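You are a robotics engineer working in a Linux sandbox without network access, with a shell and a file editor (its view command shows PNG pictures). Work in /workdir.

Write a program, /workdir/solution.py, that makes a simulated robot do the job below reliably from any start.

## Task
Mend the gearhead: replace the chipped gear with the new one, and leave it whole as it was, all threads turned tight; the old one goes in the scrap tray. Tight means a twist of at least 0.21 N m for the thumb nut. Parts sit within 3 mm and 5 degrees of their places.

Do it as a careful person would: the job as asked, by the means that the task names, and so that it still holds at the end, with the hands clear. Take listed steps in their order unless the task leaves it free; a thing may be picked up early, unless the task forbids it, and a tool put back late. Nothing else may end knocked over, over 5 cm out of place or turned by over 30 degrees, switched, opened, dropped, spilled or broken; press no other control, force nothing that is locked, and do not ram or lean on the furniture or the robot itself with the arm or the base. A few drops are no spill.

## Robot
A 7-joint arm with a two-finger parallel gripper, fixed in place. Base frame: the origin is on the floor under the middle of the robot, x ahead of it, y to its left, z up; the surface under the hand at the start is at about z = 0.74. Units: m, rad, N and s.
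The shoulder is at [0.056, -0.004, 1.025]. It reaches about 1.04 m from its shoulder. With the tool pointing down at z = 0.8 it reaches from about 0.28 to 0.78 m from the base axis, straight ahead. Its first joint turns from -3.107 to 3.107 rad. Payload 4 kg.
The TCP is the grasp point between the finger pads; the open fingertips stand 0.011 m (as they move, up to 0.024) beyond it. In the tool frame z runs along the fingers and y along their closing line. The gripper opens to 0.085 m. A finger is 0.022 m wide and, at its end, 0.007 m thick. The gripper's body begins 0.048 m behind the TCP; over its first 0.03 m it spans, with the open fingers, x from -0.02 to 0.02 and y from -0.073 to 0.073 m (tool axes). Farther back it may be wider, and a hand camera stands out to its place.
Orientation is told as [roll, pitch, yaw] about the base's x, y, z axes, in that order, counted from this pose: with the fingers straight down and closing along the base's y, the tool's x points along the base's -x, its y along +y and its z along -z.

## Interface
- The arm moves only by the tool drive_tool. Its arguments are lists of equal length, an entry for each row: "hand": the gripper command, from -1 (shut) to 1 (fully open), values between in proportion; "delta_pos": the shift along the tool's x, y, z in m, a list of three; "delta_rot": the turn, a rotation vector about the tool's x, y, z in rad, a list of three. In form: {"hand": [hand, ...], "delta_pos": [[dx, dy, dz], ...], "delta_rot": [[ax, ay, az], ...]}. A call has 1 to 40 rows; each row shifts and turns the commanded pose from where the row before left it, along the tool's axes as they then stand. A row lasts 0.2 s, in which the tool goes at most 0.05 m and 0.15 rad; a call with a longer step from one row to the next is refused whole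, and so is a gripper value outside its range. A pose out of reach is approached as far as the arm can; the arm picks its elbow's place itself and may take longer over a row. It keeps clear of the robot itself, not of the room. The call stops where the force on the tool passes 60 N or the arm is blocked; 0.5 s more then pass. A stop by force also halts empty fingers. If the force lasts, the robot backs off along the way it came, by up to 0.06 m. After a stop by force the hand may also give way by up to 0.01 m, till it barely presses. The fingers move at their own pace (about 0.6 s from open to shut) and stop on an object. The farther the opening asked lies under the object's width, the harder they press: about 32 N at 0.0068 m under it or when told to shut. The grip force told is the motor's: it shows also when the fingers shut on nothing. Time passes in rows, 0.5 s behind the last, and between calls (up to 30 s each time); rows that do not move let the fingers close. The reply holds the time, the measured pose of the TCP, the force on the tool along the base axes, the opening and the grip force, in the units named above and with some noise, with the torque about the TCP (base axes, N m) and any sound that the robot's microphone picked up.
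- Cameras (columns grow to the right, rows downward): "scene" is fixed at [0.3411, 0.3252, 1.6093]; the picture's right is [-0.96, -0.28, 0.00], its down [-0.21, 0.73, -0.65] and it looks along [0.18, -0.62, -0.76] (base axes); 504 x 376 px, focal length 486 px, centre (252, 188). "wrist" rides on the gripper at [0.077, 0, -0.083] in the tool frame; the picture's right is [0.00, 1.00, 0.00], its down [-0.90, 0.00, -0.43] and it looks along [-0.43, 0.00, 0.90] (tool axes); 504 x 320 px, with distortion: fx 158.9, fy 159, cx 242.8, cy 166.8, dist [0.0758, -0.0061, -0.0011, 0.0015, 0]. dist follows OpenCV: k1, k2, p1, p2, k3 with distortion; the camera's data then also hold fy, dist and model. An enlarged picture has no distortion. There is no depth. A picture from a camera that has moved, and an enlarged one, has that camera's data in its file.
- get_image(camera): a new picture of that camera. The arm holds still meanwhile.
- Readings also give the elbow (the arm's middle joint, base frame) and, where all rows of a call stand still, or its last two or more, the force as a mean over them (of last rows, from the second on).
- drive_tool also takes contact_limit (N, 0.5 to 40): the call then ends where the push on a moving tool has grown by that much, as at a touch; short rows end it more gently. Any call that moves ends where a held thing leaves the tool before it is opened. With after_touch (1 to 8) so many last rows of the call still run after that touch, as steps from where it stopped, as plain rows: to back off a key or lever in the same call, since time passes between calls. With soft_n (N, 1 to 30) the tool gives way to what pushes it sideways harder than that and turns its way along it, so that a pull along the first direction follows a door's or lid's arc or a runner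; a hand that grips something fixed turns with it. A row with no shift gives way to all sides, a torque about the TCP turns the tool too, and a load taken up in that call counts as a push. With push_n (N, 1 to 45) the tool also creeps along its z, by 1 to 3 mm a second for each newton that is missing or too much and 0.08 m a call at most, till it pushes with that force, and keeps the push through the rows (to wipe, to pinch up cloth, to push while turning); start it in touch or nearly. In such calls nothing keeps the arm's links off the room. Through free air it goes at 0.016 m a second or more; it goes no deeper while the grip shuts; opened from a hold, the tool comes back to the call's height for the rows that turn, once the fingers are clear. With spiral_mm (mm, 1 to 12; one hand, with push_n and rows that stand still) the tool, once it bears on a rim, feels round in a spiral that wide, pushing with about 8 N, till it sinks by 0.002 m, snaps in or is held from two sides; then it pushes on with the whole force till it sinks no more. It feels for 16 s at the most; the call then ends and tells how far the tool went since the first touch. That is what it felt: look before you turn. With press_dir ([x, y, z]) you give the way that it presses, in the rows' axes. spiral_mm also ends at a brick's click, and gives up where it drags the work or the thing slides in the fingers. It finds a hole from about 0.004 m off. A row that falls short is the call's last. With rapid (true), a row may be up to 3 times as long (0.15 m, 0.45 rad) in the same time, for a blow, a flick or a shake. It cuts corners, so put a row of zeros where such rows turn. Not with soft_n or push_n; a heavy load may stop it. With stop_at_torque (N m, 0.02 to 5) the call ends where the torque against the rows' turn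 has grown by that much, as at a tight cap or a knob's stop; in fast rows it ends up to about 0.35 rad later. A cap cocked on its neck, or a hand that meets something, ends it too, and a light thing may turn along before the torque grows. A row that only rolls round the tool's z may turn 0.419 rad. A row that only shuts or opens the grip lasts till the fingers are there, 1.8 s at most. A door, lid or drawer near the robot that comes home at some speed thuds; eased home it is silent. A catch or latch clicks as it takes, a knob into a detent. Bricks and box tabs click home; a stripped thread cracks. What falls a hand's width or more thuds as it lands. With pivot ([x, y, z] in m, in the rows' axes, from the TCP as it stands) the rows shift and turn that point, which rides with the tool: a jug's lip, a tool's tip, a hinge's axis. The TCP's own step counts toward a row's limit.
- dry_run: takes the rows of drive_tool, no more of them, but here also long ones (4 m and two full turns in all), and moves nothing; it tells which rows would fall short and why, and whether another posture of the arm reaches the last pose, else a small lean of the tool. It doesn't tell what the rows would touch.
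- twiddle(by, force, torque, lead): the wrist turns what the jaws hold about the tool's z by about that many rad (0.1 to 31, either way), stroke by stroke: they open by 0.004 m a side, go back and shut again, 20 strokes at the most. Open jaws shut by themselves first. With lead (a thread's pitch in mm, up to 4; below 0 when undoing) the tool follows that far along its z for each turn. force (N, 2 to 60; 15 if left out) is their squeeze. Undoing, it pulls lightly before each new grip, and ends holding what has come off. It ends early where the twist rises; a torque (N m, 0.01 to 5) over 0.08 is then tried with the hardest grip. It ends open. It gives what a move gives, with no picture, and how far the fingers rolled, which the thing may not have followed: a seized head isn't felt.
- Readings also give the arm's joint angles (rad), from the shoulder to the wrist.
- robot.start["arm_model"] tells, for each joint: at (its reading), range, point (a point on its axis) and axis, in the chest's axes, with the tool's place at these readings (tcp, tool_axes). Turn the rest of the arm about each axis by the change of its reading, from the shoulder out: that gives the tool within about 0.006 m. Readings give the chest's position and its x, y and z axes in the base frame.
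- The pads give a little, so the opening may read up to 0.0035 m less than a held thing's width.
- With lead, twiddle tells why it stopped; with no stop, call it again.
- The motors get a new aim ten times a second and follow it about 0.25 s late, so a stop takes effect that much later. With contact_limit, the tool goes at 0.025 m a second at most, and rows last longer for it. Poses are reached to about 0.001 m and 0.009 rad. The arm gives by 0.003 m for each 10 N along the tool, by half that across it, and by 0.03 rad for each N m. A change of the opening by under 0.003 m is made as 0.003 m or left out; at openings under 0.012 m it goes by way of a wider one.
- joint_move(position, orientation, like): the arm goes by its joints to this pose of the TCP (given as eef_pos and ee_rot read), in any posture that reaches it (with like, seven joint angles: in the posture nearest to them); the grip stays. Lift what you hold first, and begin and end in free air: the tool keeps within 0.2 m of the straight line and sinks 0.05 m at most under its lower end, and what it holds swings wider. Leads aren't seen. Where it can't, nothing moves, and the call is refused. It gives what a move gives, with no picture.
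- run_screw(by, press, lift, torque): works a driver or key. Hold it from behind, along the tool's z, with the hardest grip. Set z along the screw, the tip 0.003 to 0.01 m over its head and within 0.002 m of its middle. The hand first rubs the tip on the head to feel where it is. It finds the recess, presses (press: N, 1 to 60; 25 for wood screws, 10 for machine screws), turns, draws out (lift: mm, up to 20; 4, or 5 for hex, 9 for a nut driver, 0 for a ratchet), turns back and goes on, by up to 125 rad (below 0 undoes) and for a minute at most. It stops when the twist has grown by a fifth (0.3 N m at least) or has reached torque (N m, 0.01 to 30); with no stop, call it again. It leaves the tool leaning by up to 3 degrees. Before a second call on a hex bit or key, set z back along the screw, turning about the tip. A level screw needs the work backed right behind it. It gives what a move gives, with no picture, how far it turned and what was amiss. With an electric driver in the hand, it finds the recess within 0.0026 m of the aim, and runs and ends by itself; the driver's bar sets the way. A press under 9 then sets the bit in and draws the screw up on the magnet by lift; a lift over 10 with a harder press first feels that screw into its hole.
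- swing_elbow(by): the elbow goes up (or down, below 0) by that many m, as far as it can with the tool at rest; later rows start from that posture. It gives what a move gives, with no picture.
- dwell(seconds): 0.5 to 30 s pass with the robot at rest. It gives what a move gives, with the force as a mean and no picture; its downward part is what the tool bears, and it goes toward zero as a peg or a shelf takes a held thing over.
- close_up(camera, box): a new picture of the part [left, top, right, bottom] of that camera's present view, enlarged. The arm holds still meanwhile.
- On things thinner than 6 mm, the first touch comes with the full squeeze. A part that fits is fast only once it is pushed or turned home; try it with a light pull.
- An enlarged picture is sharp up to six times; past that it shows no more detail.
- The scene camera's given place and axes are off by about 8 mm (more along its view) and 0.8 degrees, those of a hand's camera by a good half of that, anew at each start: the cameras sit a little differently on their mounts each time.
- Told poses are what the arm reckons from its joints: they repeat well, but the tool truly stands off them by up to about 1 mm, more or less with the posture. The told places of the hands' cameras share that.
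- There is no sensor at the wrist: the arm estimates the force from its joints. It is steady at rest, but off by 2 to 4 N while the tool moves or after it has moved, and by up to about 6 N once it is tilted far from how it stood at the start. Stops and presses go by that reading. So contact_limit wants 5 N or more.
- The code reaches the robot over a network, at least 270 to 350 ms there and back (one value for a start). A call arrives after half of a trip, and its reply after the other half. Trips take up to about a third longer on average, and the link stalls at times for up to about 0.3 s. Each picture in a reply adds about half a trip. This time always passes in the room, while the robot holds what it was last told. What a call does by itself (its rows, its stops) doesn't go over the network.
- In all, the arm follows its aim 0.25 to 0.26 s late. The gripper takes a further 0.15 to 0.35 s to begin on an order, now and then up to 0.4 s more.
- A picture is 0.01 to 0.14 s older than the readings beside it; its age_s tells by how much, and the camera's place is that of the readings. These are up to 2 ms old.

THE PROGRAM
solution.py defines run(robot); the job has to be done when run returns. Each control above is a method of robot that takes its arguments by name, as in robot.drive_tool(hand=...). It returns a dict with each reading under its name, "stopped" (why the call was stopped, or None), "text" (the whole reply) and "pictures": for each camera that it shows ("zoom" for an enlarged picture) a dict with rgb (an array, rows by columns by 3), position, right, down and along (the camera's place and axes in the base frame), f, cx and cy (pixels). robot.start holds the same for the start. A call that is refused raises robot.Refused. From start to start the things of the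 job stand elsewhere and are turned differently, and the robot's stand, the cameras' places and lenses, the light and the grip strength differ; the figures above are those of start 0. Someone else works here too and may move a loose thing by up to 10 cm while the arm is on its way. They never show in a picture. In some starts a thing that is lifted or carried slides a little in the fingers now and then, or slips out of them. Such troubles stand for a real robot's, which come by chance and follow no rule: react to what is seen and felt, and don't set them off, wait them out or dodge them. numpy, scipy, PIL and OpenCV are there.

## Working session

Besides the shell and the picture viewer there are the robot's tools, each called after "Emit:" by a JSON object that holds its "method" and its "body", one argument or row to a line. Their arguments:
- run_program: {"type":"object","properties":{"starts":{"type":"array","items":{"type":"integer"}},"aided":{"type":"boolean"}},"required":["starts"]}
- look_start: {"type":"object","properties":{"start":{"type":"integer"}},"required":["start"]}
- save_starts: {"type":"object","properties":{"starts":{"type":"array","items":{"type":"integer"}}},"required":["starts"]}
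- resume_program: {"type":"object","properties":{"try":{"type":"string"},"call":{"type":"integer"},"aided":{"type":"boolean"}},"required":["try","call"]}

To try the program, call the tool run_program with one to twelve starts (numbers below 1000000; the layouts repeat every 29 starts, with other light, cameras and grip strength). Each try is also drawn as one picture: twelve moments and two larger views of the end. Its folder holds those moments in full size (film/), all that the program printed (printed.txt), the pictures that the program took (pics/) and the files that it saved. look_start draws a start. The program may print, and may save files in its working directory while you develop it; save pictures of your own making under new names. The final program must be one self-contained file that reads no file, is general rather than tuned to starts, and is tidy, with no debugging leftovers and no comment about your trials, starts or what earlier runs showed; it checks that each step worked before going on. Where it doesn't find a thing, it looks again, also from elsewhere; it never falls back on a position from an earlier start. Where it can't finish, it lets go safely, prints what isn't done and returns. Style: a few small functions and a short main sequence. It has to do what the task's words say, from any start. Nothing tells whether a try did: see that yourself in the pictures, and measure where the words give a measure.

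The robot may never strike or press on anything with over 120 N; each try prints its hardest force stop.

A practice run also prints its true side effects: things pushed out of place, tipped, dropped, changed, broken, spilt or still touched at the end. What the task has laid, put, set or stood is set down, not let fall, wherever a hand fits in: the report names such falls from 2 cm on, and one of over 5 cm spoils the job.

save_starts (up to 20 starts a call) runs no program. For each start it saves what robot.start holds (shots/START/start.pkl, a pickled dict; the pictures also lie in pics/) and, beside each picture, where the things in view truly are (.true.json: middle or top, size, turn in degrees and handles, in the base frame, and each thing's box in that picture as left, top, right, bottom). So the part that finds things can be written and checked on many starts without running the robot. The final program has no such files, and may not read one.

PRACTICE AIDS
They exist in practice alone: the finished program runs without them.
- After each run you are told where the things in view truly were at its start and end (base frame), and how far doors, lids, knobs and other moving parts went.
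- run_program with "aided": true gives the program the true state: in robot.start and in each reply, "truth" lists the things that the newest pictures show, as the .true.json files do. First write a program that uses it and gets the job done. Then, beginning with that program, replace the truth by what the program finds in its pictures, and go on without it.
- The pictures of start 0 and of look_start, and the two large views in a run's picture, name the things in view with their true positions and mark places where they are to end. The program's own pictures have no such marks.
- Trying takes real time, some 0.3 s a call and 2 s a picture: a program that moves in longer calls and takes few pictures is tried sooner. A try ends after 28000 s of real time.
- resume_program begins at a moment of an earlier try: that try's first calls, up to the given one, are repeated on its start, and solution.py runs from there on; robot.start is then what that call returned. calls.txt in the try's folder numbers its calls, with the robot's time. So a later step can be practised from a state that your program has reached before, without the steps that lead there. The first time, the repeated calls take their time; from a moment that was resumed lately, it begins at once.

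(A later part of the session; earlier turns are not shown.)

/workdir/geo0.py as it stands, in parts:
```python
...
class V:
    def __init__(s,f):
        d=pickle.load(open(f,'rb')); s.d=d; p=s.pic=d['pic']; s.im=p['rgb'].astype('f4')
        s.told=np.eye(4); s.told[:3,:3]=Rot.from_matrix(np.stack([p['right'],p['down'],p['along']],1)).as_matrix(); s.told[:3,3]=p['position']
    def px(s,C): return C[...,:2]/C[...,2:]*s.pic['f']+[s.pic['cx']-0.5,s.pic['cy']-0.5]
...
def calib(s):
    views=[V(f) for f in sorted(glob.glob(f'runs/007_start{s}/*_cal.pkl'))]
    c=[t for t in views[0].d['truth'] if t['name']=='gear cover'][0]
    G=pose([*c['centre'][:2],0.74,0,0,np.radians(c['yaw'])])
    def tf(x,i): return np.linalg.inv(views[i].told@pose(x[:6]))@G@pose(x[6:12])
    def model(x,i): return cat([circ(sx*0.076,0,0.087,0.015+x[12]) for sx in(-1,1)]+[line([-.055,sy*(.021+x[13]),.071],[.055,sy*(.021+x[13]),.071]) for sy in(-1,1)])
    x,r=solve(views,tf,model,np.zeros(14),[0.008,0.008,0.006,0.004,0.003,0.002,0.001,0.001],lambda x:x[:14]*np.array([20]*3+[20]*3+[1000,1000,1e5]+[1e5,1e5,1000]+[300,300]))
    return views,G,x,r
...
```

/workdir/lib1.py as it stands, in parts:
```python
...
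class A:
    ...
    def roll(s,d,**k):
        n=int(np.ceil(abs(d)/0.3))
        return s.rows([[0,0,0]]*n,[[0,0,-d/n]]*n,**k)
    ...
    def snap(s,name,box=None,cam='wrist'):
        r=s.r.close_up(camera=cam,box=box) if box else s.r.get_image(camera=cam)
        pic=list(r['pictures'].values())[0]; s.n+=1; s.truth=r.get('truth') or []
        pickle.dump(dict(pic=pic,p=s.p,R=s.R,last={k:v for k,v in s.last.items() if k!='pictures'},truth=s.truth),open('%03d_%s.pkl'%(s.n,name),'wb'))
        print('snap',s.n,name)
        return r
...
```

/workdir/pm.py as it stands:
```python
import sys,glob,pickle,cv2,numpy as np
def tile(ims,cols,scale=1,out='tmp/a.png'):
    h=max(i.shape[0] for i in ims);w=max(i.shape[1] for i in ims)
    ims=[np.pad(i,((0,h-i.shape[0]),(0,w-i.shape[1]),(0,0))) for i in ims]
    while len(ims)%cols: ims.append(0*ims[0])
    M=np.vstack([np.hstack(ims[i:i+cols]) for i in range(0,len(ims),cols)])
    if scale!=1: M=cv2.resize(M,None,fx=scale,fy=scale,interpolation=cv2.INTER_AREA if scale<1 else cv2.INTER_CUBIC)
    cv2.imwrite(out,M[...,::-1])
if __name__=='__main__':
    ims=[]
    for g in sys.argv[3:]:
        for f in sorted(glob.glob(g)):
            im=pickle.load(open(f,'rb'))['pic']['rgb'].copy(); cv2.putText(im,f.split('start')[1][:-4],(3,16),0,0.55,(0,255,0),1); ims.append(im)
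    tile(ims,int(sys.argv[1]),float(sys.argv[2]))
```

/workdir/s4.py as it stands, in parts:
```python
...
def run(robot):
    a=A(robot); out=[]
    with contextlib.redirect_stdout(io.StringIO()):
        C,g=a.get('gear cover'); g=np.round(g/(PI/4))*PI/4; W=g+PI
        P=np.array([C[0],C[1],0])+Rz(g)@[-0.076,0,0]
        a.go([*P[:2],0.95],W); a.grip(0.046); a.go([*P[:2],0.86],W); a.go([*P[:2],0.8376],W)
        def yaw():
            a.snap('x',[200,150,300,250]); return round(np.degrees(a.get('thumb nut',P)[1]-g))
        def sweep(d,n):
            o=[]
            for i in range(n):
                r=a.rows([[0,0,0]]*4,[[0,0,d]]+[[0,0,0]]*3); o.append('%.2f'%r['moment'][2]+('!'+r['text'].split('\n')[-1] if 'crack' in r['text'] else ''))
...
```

```bash
cd /workdir; df -h . | tail -1; mkdir -p src; cat > src/a_vision.py <<'E'
"""Mend the gearhead: take it apart, swap the chipped gear for the new one, and build it up again.

Everything is found with the wrist camera, by fitting the edges of a model of each part to
enlarged pictures. Poses are 4 x 4 matrices in the base frame. A part's origin is the middle of
its foot; the gearhead's is on the table, with x along it towards the dressing wheel.
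"""
from dataclasses import dataclass
from functools import lru_cache

import cv2
import numpy as np
from numpy.linalg import inv, norm
from scipy.spatial import ConvexHull
from scipy.spatial.transform import Rotation

PI = np.pi


# ---------------------------------------------------------------- poses

def pose(position=(0, 0, 0), turn=(0, 0, 0)):
    result = np.eye(4)
    result[:3, :3], result[:3, 3] = Rotation.from_rotvec(turn).as_matrix(), position
    return result


def shift(x=0.0, y=0.0, z=0.0):
    return pose((x, y, z))


def spin(angle):
    return pose(turn=(0, 0, angle))


def apply(frame, points):
    return points @ np.swapaxes(frame[..., :3, :3], -1, -2) + frame[..., None, :3, 3]


def turn_of(frame):
    return Rotation.from_matrix(frame[:3, :3]).as_rotvec()


def nudged(frame, change):
    """The frame shifted by change[:3] and turned about its origin by change[3:] (base axes)."""
    return pose(frame[:3, 3] + change[:3], change[3:]) @ pose(turn=turn_of(frame))


def wrap(angle, period=2 * PI):
    return (angle + period / 2) % period - period / 2


def heading(frame):
    return np.arctan2(frame[1, 0], frame[0, 0])


def tilt(frame):
    return np.arccos(np.clip(frame[2, 2], -1, 1))


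def apart(a, b):
    return norm(a[:2, 3] - b[:2, 3])


# ---------------------------------------------------------------- shapes

def circle(radius, x=0.0):
    angles = np.linspace(0, 2 * PI, 24, endpoint=False)
    return np.c_[x + radius * np.cos(angles), radius * np.sin(angles)]


def slab(length, width, corner):
    x, y = length / 2, width / 2
    half = np.array([(x, corner - y), (x, y - corner), (x - corner, y), (corner - x, y)])
    return np.vstack([half, -half])


def cog(teeth):
    """The outline of a gear of module 2.5 mm, with a tooth on its x axis."""
    pitch = teeth * 0.00125
    flank = np.array([(pitch - 0.0032, 0.0021), (pitch - 0.0005, 0.0018), (pitch + 0.0022, 0.0007)])
    tooth = np.vstack([flank * (1, -1), flank[::-1]])
    return np.vstack([tooth @ spin(2 * PI * k / teeth)[:2, :2].T for k in range(teeth)])


def at_height(outline, z):
    return np.c_[outline, np.full(len(outline), z)]


def planes(corners):
    return np.unique(ConvexHull(corners).equations.round(6), axis=0)


def hidden(eye, points, solids):
    """Which points lie in or behind one of the convex solids, as seen from the eye."""
    result = np.zeros(len(points), bool)
    for solid in solids:
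        start = solid[:, :3] @ eye + solid[:, 3] + 0.0002
        slope = (points - eye) @ solid[:, :3].T + 1e-12
        enter = np.where(slope < 0, -start / slope, 0).max(1)
        leave = np.where(slope > 0, -start / slope, 1).min(1)
        result |= enter < leave
    return result


class Shape:
    """Upright prisms, each given as (outline, bottom, top, colour, holes).

    Rows of edges hold a point, the edge's direction and a side; rows of spots a point on a face,
    its colour and a side. Side 1 shows only from above, -1 only from below, 0 from both.
    """

    def __init__(self, *prisms):
        self.prisms, self.blocks, edges, spots = prisms, [], [], []
        for outline, bottom, top, colour, holes in prisms:
            toothed = len(outline) > 24
            core = circle(norm(outline, axis=1).min()) if toothed else outline
            self.blocks.append(np.vstack([at_height(core, bottom), at_height(core, top)]))
            inner = self.inside(core, holes)
            for z, side in ((bottom, -1), (top, 1)):
                edges += self.along(outline, z, side * toothed)
                edges += [row for hole in holes for row in self.along(hole, z, side)]
                spots += [(*point, z, colour, side) for point in inner]
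        self.edges, self.spots = np.array(edges), np.array(spots)
        self.solids = [planes(block) for block in self.blocks]
        self.radius = norm(self.edges[:, :2], axis=1).max()
        self.height = self.edges[:, 2].max()

    @staticmethod
    def along(outline, z, side):
        rows = []
        for a, b in zip(outline, np.roll(outline, -1, 0)):
            count = int(np.ceil(norm(b - a) / 0.005))
            way = (b - a) / norm(b - a)
            rows += [(*(a + (b - a) * (k + 0.5) / count), z, *way, 0, side) for k in range(count)]
        return rows

    @staticmethod
    def inside(outline, holes):
        def depth(rim, point):
            return cv2.pointPolygonTest((rim * 1000).astype("f4"), tuple(point * 1000), True)

        tries = np.random.default_rng(0).uniform(outline.min(0), outline.max(0), (200, 2))
        return [p for p in tries
                if depth(outline, p) > 1.8 and all(depth(hole, p) < -1.8 for hole in holes)][:24]

    def placed(self, x, z):
        """The prisms of this shape, moved to become part of a larger one."""
        return [(outline + (x, 0), bottom + z, top + z, colour, [hole + (x, 0) for hole in holes])
                for outline, bottom, top, colour, holes in self.prisms]


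PALE, DARK, RED, GOLD = range(4)
STUD_X, SHAFT_X, WHEEL_X, PINION_X = 0.076, -0.007, 0.0355, -0.042
GEAR_Z, COVER_Z, SPACER_Z, PLATE_Z, NUT_Z = 0.022, 0.034, 0.044, 0.062, 0.071
SHAFT_TOP, STUD_TOP, TRAY_FLOOR = 0.058, 0.083, 0.004
BORE = [circle(0.0043)]
STUD_HOLES = [circle(0.0047, STUD_X), circle(0.0047, -STUD_X)]

NUT = Shape((circle(0.0148), 0, 0.016, DARK, BORE))
SPACER = Shape((circle(0.009), 0, 0.012, PALE, BORE))
GEAR = Shape((cog(16), 0, 0.010, GOLD, BORE), (circle(0.011), 0.010, 0.022, GOLD, BORE))
WHEEL = Shape((cog(18), 0, 0.010, PALE, []), (circle(0.011), 0.010, 0.032, PALE, []))
PINION = Shape((cog(12), 0, 0.010, PALE, BORE))
PLATE = Shape((slab(0.176, 0.042, 0.010), 0, 0.009, GOLD,
               STUD_HOLES + [circle(0.011, SHAFT_X), circle(0.0138, WHEEL_X)]))
COVER = Shape((slab(0.176, 0.062, 0.008), 0, 0.028, RED, STUD_HOLES + [circle(0.0108, WHEEL_X)]),
              (circle(0.0098, SHAFT_X), 0.028, 0.048, RED, []))
TRAY = Shape((slab(0.130, 0.100, 0.005), 0, 0.035, GOLD, []))
HOUSING = Shape((slab(0.224, 0.088, 0.001), 0, 0.008, PALE, []),
                (slab(0.176, 0.062, 0.008), 0.008, COVER_Z, RED, []))
PINS = Shape(*[(circle(0.004, x), GEAR_Z, top, PALE, [])
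               for x, top in ((STUD_X, STUD_TOP), (-STUD_X, STUD_TOP), (SHAFT_X, SHAFT_TOP))])
GEARHEAD = Shape(*HOUSING.prisms, *COVER.placed(0, COVER_Z), *PLATE.placed(0, PLATE_Z),
                 *NUT.placed(STUD_X, NUT_Z), *NUT.placed(-STUD_X, NUT_Z))


def fingertip(opening):
    """How far the fingertips stand beyond the TCP; they swing on links 57 mm long."""
    return np.sqrt(0.05715 ** 2 - (opening / 2 - 0.0054) ** 2) - 0.0327


@lru_cache(None)
def hand_blocks(millimetres):
    """The corners of convex blocks that hold the fingers and the palm (tool frame)."""
    y, z = millimetres / 2000, fingertip(millimetres / 1000)
    profiles = [(0.0115, [(y, z), (y + 0.008, z), (y, z - 0.04), (y + 0.016, z - 0.04)]),
                (0.015, [(y + 0.008, z - 0.02), (y + 0.003, z - 0.05), (y + 0.034, z - 0.05)]),
                (0.02, [(y + 0.002, z - 0.04), (y + 0.03, z - 0.045), (0.073, -0.07), (0.008, -0.08)]),
                (0.02, [(0, -0.048), (0.04, -0.048), (0, -0.08), (0.04, -0.08)])]
    return [np.array([(front * x, side * y, z) for y, z in profile for front in (1, -1)])
            for x, profile in profiles for side in (1, -1)]


# ---------------------------------------------------------------- seeing

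def camera_pose(picture):
    axes = np.c_[picture["right"], picture["down"], picture["along"]]
    return pose(picture["position"], Rotation.from_matrix(axes).as_rotvec())


class View:
    """An undistorted wrist picture, with the poses of the camera and of the tool that bore it."""

    def __init__(self, picture, told_mount, mount, opening):
        self.tool = camera_pose(picture) @ inv(told_mount)
        self.camera = self.tool @ mount
        self.f, self.centre = picture["f"], np.array([picture["cx"], picture["cy"]]) - 0.5
        self.rgb = cv2.GaussianBlur(picture["rgb"].astype("f4"), (0, 0), 0.8)
        self.size = np.array(self.rgb.shape[1::-1])
        self.hand = [planes(apply(self.tool, block)) for block in hand_blocks(round(opening * 1000))]
        tone = np.sqrt(self.rgb + 8) * 20
        dx, dy = cv2.Sobel(tone, -1, 1, 0) / 8, cv2.Sobel(tone, -1, 0, 1) / 8
        self.slopes = np.dstack([(dx * dx).mean(2), (dx * dy).mean(2), (dy * dy).mean(2)])
        self.faint = max(1.0, 2.5 * np.median(np.sqrt(self.slopes[..., 0] + self.slopes[..., 2])))

    def pixels(self, points, camera=None):
        local = apply(inv(self.camera if camera is None else camera), points)
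        return local[..., :2] / np.maximum(local[..., 2:], 0.01) * self.f + self.centre

    def grain(self, points):
        """Metres per pixel at these points."""
        return np.maximum((points - self.camera[:3, 3]) @ self.camera[:3, 2], 0.01) / self.f

    def shows(self, points):
        pixels = self.pixels(points)
        framed = ((pixels > 2) & (pixels < self.size - 3)).all(1)
        return framed & ~hidden(self.camera[:3, 3], points, self.hand)

    def facing(self, shape, place, rows):
        """Those rows of a shape's edges or spots that the shape itself does not hide."""
        eye = (inv(place) @ self.camera)[:3, 3]
        turned_to_us = rows[:, -1] * (eye[2] - rows[:, 2]) >= 0
        return rows[turned_to_us & ~hidden(eye, rows[:, :3], shape.solids)]

    def colours(self):
        """For each pixel, how well it suits each of the four colours (0 to 1)."""
        r, g, b = np.moveaxis(self.rgb, 2, 0) + 10
        red = np.clip(((r - g) / r - 0.3) / 0.15, 0, 1)
        gold = np.clip(((g - b) / r - 0.04) / 0.12, 0, 1) * (1 - red)
        plain = 1 - np.clip(((r - b) / r - 0.25) / 0.15, 0, 1)
        bright = np.maximum(r, b) / np.percentile(np.maximum(r, b), 80)
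        dark = np.clip((0.75 - bright) / 0.2, 0, 1)
        return np.dstack([plain * np.clip((bright - 0.25) / 0.2, 0, 1), plain * dark, red, gold])


def contrast(slopes, normals):
    """The strength of edges with these normals, less that of edges square to them."""
    x, y = normals[..., 0], normals[..., 1]
    across = np.maximum(slopes[..., 0] * x * x + 2 * slopes[..., 1] * x * y + slopes[..., 2] * y * y, 0)
    along = np.maximum(slopes[..., 0] + slopes[..., 2] - across, 0)
    return np.sqrt(across) - np.sqrt(along)


def sample(image, pixels):
    return cv2.remap(image, pixels.astype("f4"), None, cv2.INTER_LINEAR)


def thinned(rows, count):
    return rows[np.linspace(0, len(rows) - 1, min(count, len(rows))).astype(int)]


class Matcher:
    """Rates rough places of a shape by its edges and colours, each allowed to be a step off."""

    def __init__(self, view, step, about):
        self.view, self.step = view, step
        spread = np.ones((2 * int(round(0.5 * step / view.grain(about))) + 1,) * 2, np.uint8)
        normals = [np.array([-np.sin(a), np.cos(a)]) for a in np.arange(12) * PI / 12]
        strong = [contrast(view.slopes, normal) / view.faint for normal in normals]
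        self.edges = np.dstack([cv2.dilate(np.clip(s - 0.5, 0, 3) / 3, spread) for s in strong])
        self.colours = view.colours()

    def read(self, maps, pixels, layer):
        x, y = np.moveaxis(np.clip(pixels.round().astype(int), 0, self.view.size - 1), -1, 0)
        return maps[y, x, layer] * ((pixels >= 0) & (pixels < self.view.size)).all(-1)

    def rate(self, shape, place, offsets):
        """A score from 0 to 1 for the shape at this place, moved by each of the offsets."""
        view, offsets = self.view, offsets[:, None]
        edges, spots = (view.facing(shape, place, rows) for rows in (shape.edges, shape.spots))
        edges, spots = thinned(edges, 120), thinned(spots, 40)
        scores = np.zeros(len(offsets))
        if len(spots) and len(edges):
            pixels = view.pixels(apply(place, spots[:, :3]) + offsets)
            scores = self.read(self.colours, pixels, spots[:, 3].astype(int)).mean(1)
            likely = scores > 0.4
            points = apply(place, edges[:, :3]) + offsets[likely]
            pixels = view.pixels(points)
            way = view.pixels(points + 0.001 * edges[:, 3:6] @ place[:3, :3].T) - pixels
            layer = (np.arctan2(way[..., 1], way[..., 0]) * 12 / PI).round().astype(int) % 12
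            scores[~likely] = 0
            scores[likely] *= self.read(self.edges, pixels, layer).mean(1)
        return scores


def grid(span, step, depth=0.0):
    across = np.arange(-round(span / step), round(span / step) + 1) * step
    levels = np.linspace(-depth, depth, 2 * round(depth / step / 2) + 1) if depth else [0]
    return np.stack(np.meshgrid(across, across, levels), -1).reshape(-1, 3)


def search(view, shape, places, offsets, step, count=1):
    """The best distinct matches, as (score, pose), among the places moved by the offsets."""
    matcher = Matcher(view, step, places[0][:3, 3])
    scores = np.array([matcher.rate(shape, place, offsets) for place in places])
    found = []
    while len(found) < count and scores.max() > 0:
        k, n = np.unravel_index(scores.argmax(), scores.shape)
        found.append((scores[k, n], shift(*offsets[n]) @ places[k]))
        scores[:, norm(offsets - offsets[n], axis=1) < 0.6 * shape.radius] = 0
    return found


class Trace:
    """The picture's edges that lie within reach of a shape's edges, and how far off they are."""

    def __init__(self, view, shape, place, reach):
        edges = view.facing(shape, place, shape.edges)
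        self.whole = len(edges)
        edges = edges[view.shows(apply(place, edges[:, :3]))]
        if len(edges) < 12:
            edges = shape.edges[:1]
        points = apply(place, edges[:, :3])
        self.view, self.points, self.grain = view, edges[:, :3], view.grain(points)
        pixels = view.pixels(points)
        way = view.pixels(points + 0.0001 * edges[:, 3:6] @ place[:3, :3].T) - pixels
        self.normals = way[:, ::-1] * (1, -1) / (norm(way, axis=1)[:, None] + 1e-9)
        steps = np.linspace(-1, 1, 41)
        offsets = np.maximum(reach / self.grain, 2.0)[:, None] * steps
        probes = pixels[:, None] + self.normals[:, None] * offsets[..., None]
        profile = contrast(sample(view.slopes, probes), self.normals[:, None]) / view.faint
        peaks = (profile > 1) & (profile >= np.roll(profile, 1, 1)) & (profile >= np.roll(profile, -1, 1))
        peaks[:, [0, -1]] = False
        best = (peaks * np.abs(profile) ** 0.3 * np.exp(-steps ** 2)).argmax(1)
        self.found, self.targets = peaks.any(1), probes[np.arange(len(best)), best]

    def misfit(self, place, camera=None):
        pixels = self.view.pixels(apply(place, self.points), camera)
        return ((pixels - self.targets) * self.normals).sum(1) * self.grain * self.found

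    def agrees(self, place):
        return self.found & (np.abs(self.misfit(place)) < np.maximum(0.0005, self.grain))


def solve(misfit, give, noise):
    """The small change that best removes the misfit; give tells how freely each number moves."""
    change, stiffness = np.zeros(len(give)), 1 / np.square(give)
    for _ in range(3):
        errors = misfit(change)
        slopes = np.stack([misfit(change + 1e-5 * e) - errors for e in np.eye(len(give))]) / 1e-5
        weighted = slopes / (noise ** 2 + errors ** 2)
        change -= np.linalg.solve(weighted @ slopes.T + np.diag(stiffness),
                                  weighted @ errors + stiffness * change)
    return change


FREE = (0.003, 0.003, 0.002, 0.03, 0.03, 0.05)
LEVEL = (0.003, 0.003, 1e-7, 1e-7, 1e-7, 0.05)


def refine(view, shape, place, give, reaches=(0.003, 0.002, 0.0012, 0.0008)):
    """Snap a shape onto the picture's edges. Gives the share of them that agree, and the pose."""
    for reach in reaches:
        trace = Trace(view, shape, place, reach)
        place = nudged(place, solve(lambda c: trace.misfit(nudged(place, c)), give, reach / 4))
    return trace.agrees(place).sum() / max(len(trace.points), 0.4 * trace.whole, 12), place
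E
cat > vt.py <<'E'
import sys,glob,pickle,time
exec(open('src/a_vision.py').read())
from pm import tile
np.set_printoptions(precision=2,suppress=True,linewidth=200)
R0=np.diag([-1.,1,-1])
st=pickle.load(open('shots/0/start.pkl','rb'))
T0=np.eye(4); T0[:3,:3]=Rotation.from_euler('xyz',st['ee_rot']).as_matrix()@R0; T0[:3,3]=st['eef_pos']
TOLD=inv(T0)@camera_pose(st['pictures']['wrist'])
def load(f,mount=TOLD):
    d=pickle.load(open(f,'rb')); v=View(d['pic'],TOLD,mount,d['last']['opening']); v.truth=d['truth']; v.raw=d['pic']['rgb']; return v
def draw(v,shape,place,txt=''):
    im=v.raw.copy(); t=Trace(v,shape,place,0.0008); ok=t.agrees(place)
    for p,o in zip(v.pixels(apply(place,t.points)),ok): cv2.circle(im,tuple((p*16).astype(int)),16,(0,255,0) if o else (255,0,255),-1,16,4)
    cv2.putText(im,txt,(3,16),0,0.55,(0,0,255),2); return im
def calibrate(s):
    views=[load(f) for f in sorted(glob.glob(f'runs/007_start{s}/*_cal.pkl'))]
    c=[t for t in views[0].truth if t['name']=='gear cover'][0]
    G=pose([*c['centre'][:2],0.74],[0,0,np.radians(c['yaw'])]); tr=[]; ims=[]
    for v in views:
        sc,p=search(v,GEARHEAD,[G],grid(0.02,0.002,0.012),0.002)[0]
        q,p=refine(v,GEARHEAD,p,FREE,(0.004,0.003,0.002,0.0012,0.0008)); tr.append(Trace(v,GEARHEAD,p,0.0008)); ims.append(draw(v,GEARHEAD,p,'%.2f %.2f'%(sc,q)))
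    def mis(c): return np.concatenate([t.misfit(nudged(G,c[6:]),t.view.tool@TOLD@pose(c[:3],c[3:6])) for t in tr])
    c=solve(mis,[0.01]*3+[0.01]*3+[0.01,0.01,1e-7,1e-7,1e-7,0.05],0.05); m0=mis
    c2=solve(lambda d:m0(c+d),[0.01]*3+[0.01]*3+[0.01,0.01,1e-7,1e-7,1e-7,0.05],0.0004); c=c+c2
    c=c+solve(lambda d:m0(c+d),[0.01]*3+[0.01]*3+[0.01,0.01,1e-7,1e-7,1e-7,0.05],0.0004)
    print(s,c*1000,np.percentile(abs(mis(c)),[50,90])*1000)
    return TOLD@pose(c[:3],c[3:6]),nudged(G,c[6:]),ims
if __name__=='__main__':
    A=[]
    for s in (0,7,8,12):
        t=time.time(); m,G,ims=calibrate(s); pickle.dump((m,G),open(f'tmp/m{s}.pkl','wb')); print(time.time()-t); A+=ims[:3] if s in(7,12) else []
    tile(A,3,1.2)
E
python3 vt.py
```

```text
/dev/vda        252G  1.8G   80G   3% /
0 [  3.89   1.15  -0.88   0.95   9.12 -14.12  -0.03  -0.84  -0.    -0.    -0.     7.35] [0.27 0.87]
1.6137290000915527
7 [-2.21 -2.36  8.74 -3.34 -7.45  2.29  0.51  0.78 -0.   -0.    0.   -1.98] [0.26 0.86]
1.5612988471984863
8 [-0.22  4.11 -4.51 -1.87  8.09 11.66  1.    0.74 -0.   -0.   -0.   -1.14] [0.29 0.92]
1.5361404418945312
12 [ 4.38  2.94 -6.69 -1.58 11.53  1.38  0.5  -0.29 -0.   -0.   -0.   -2.64] [0.3  0.85]
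1.537428855895996
```

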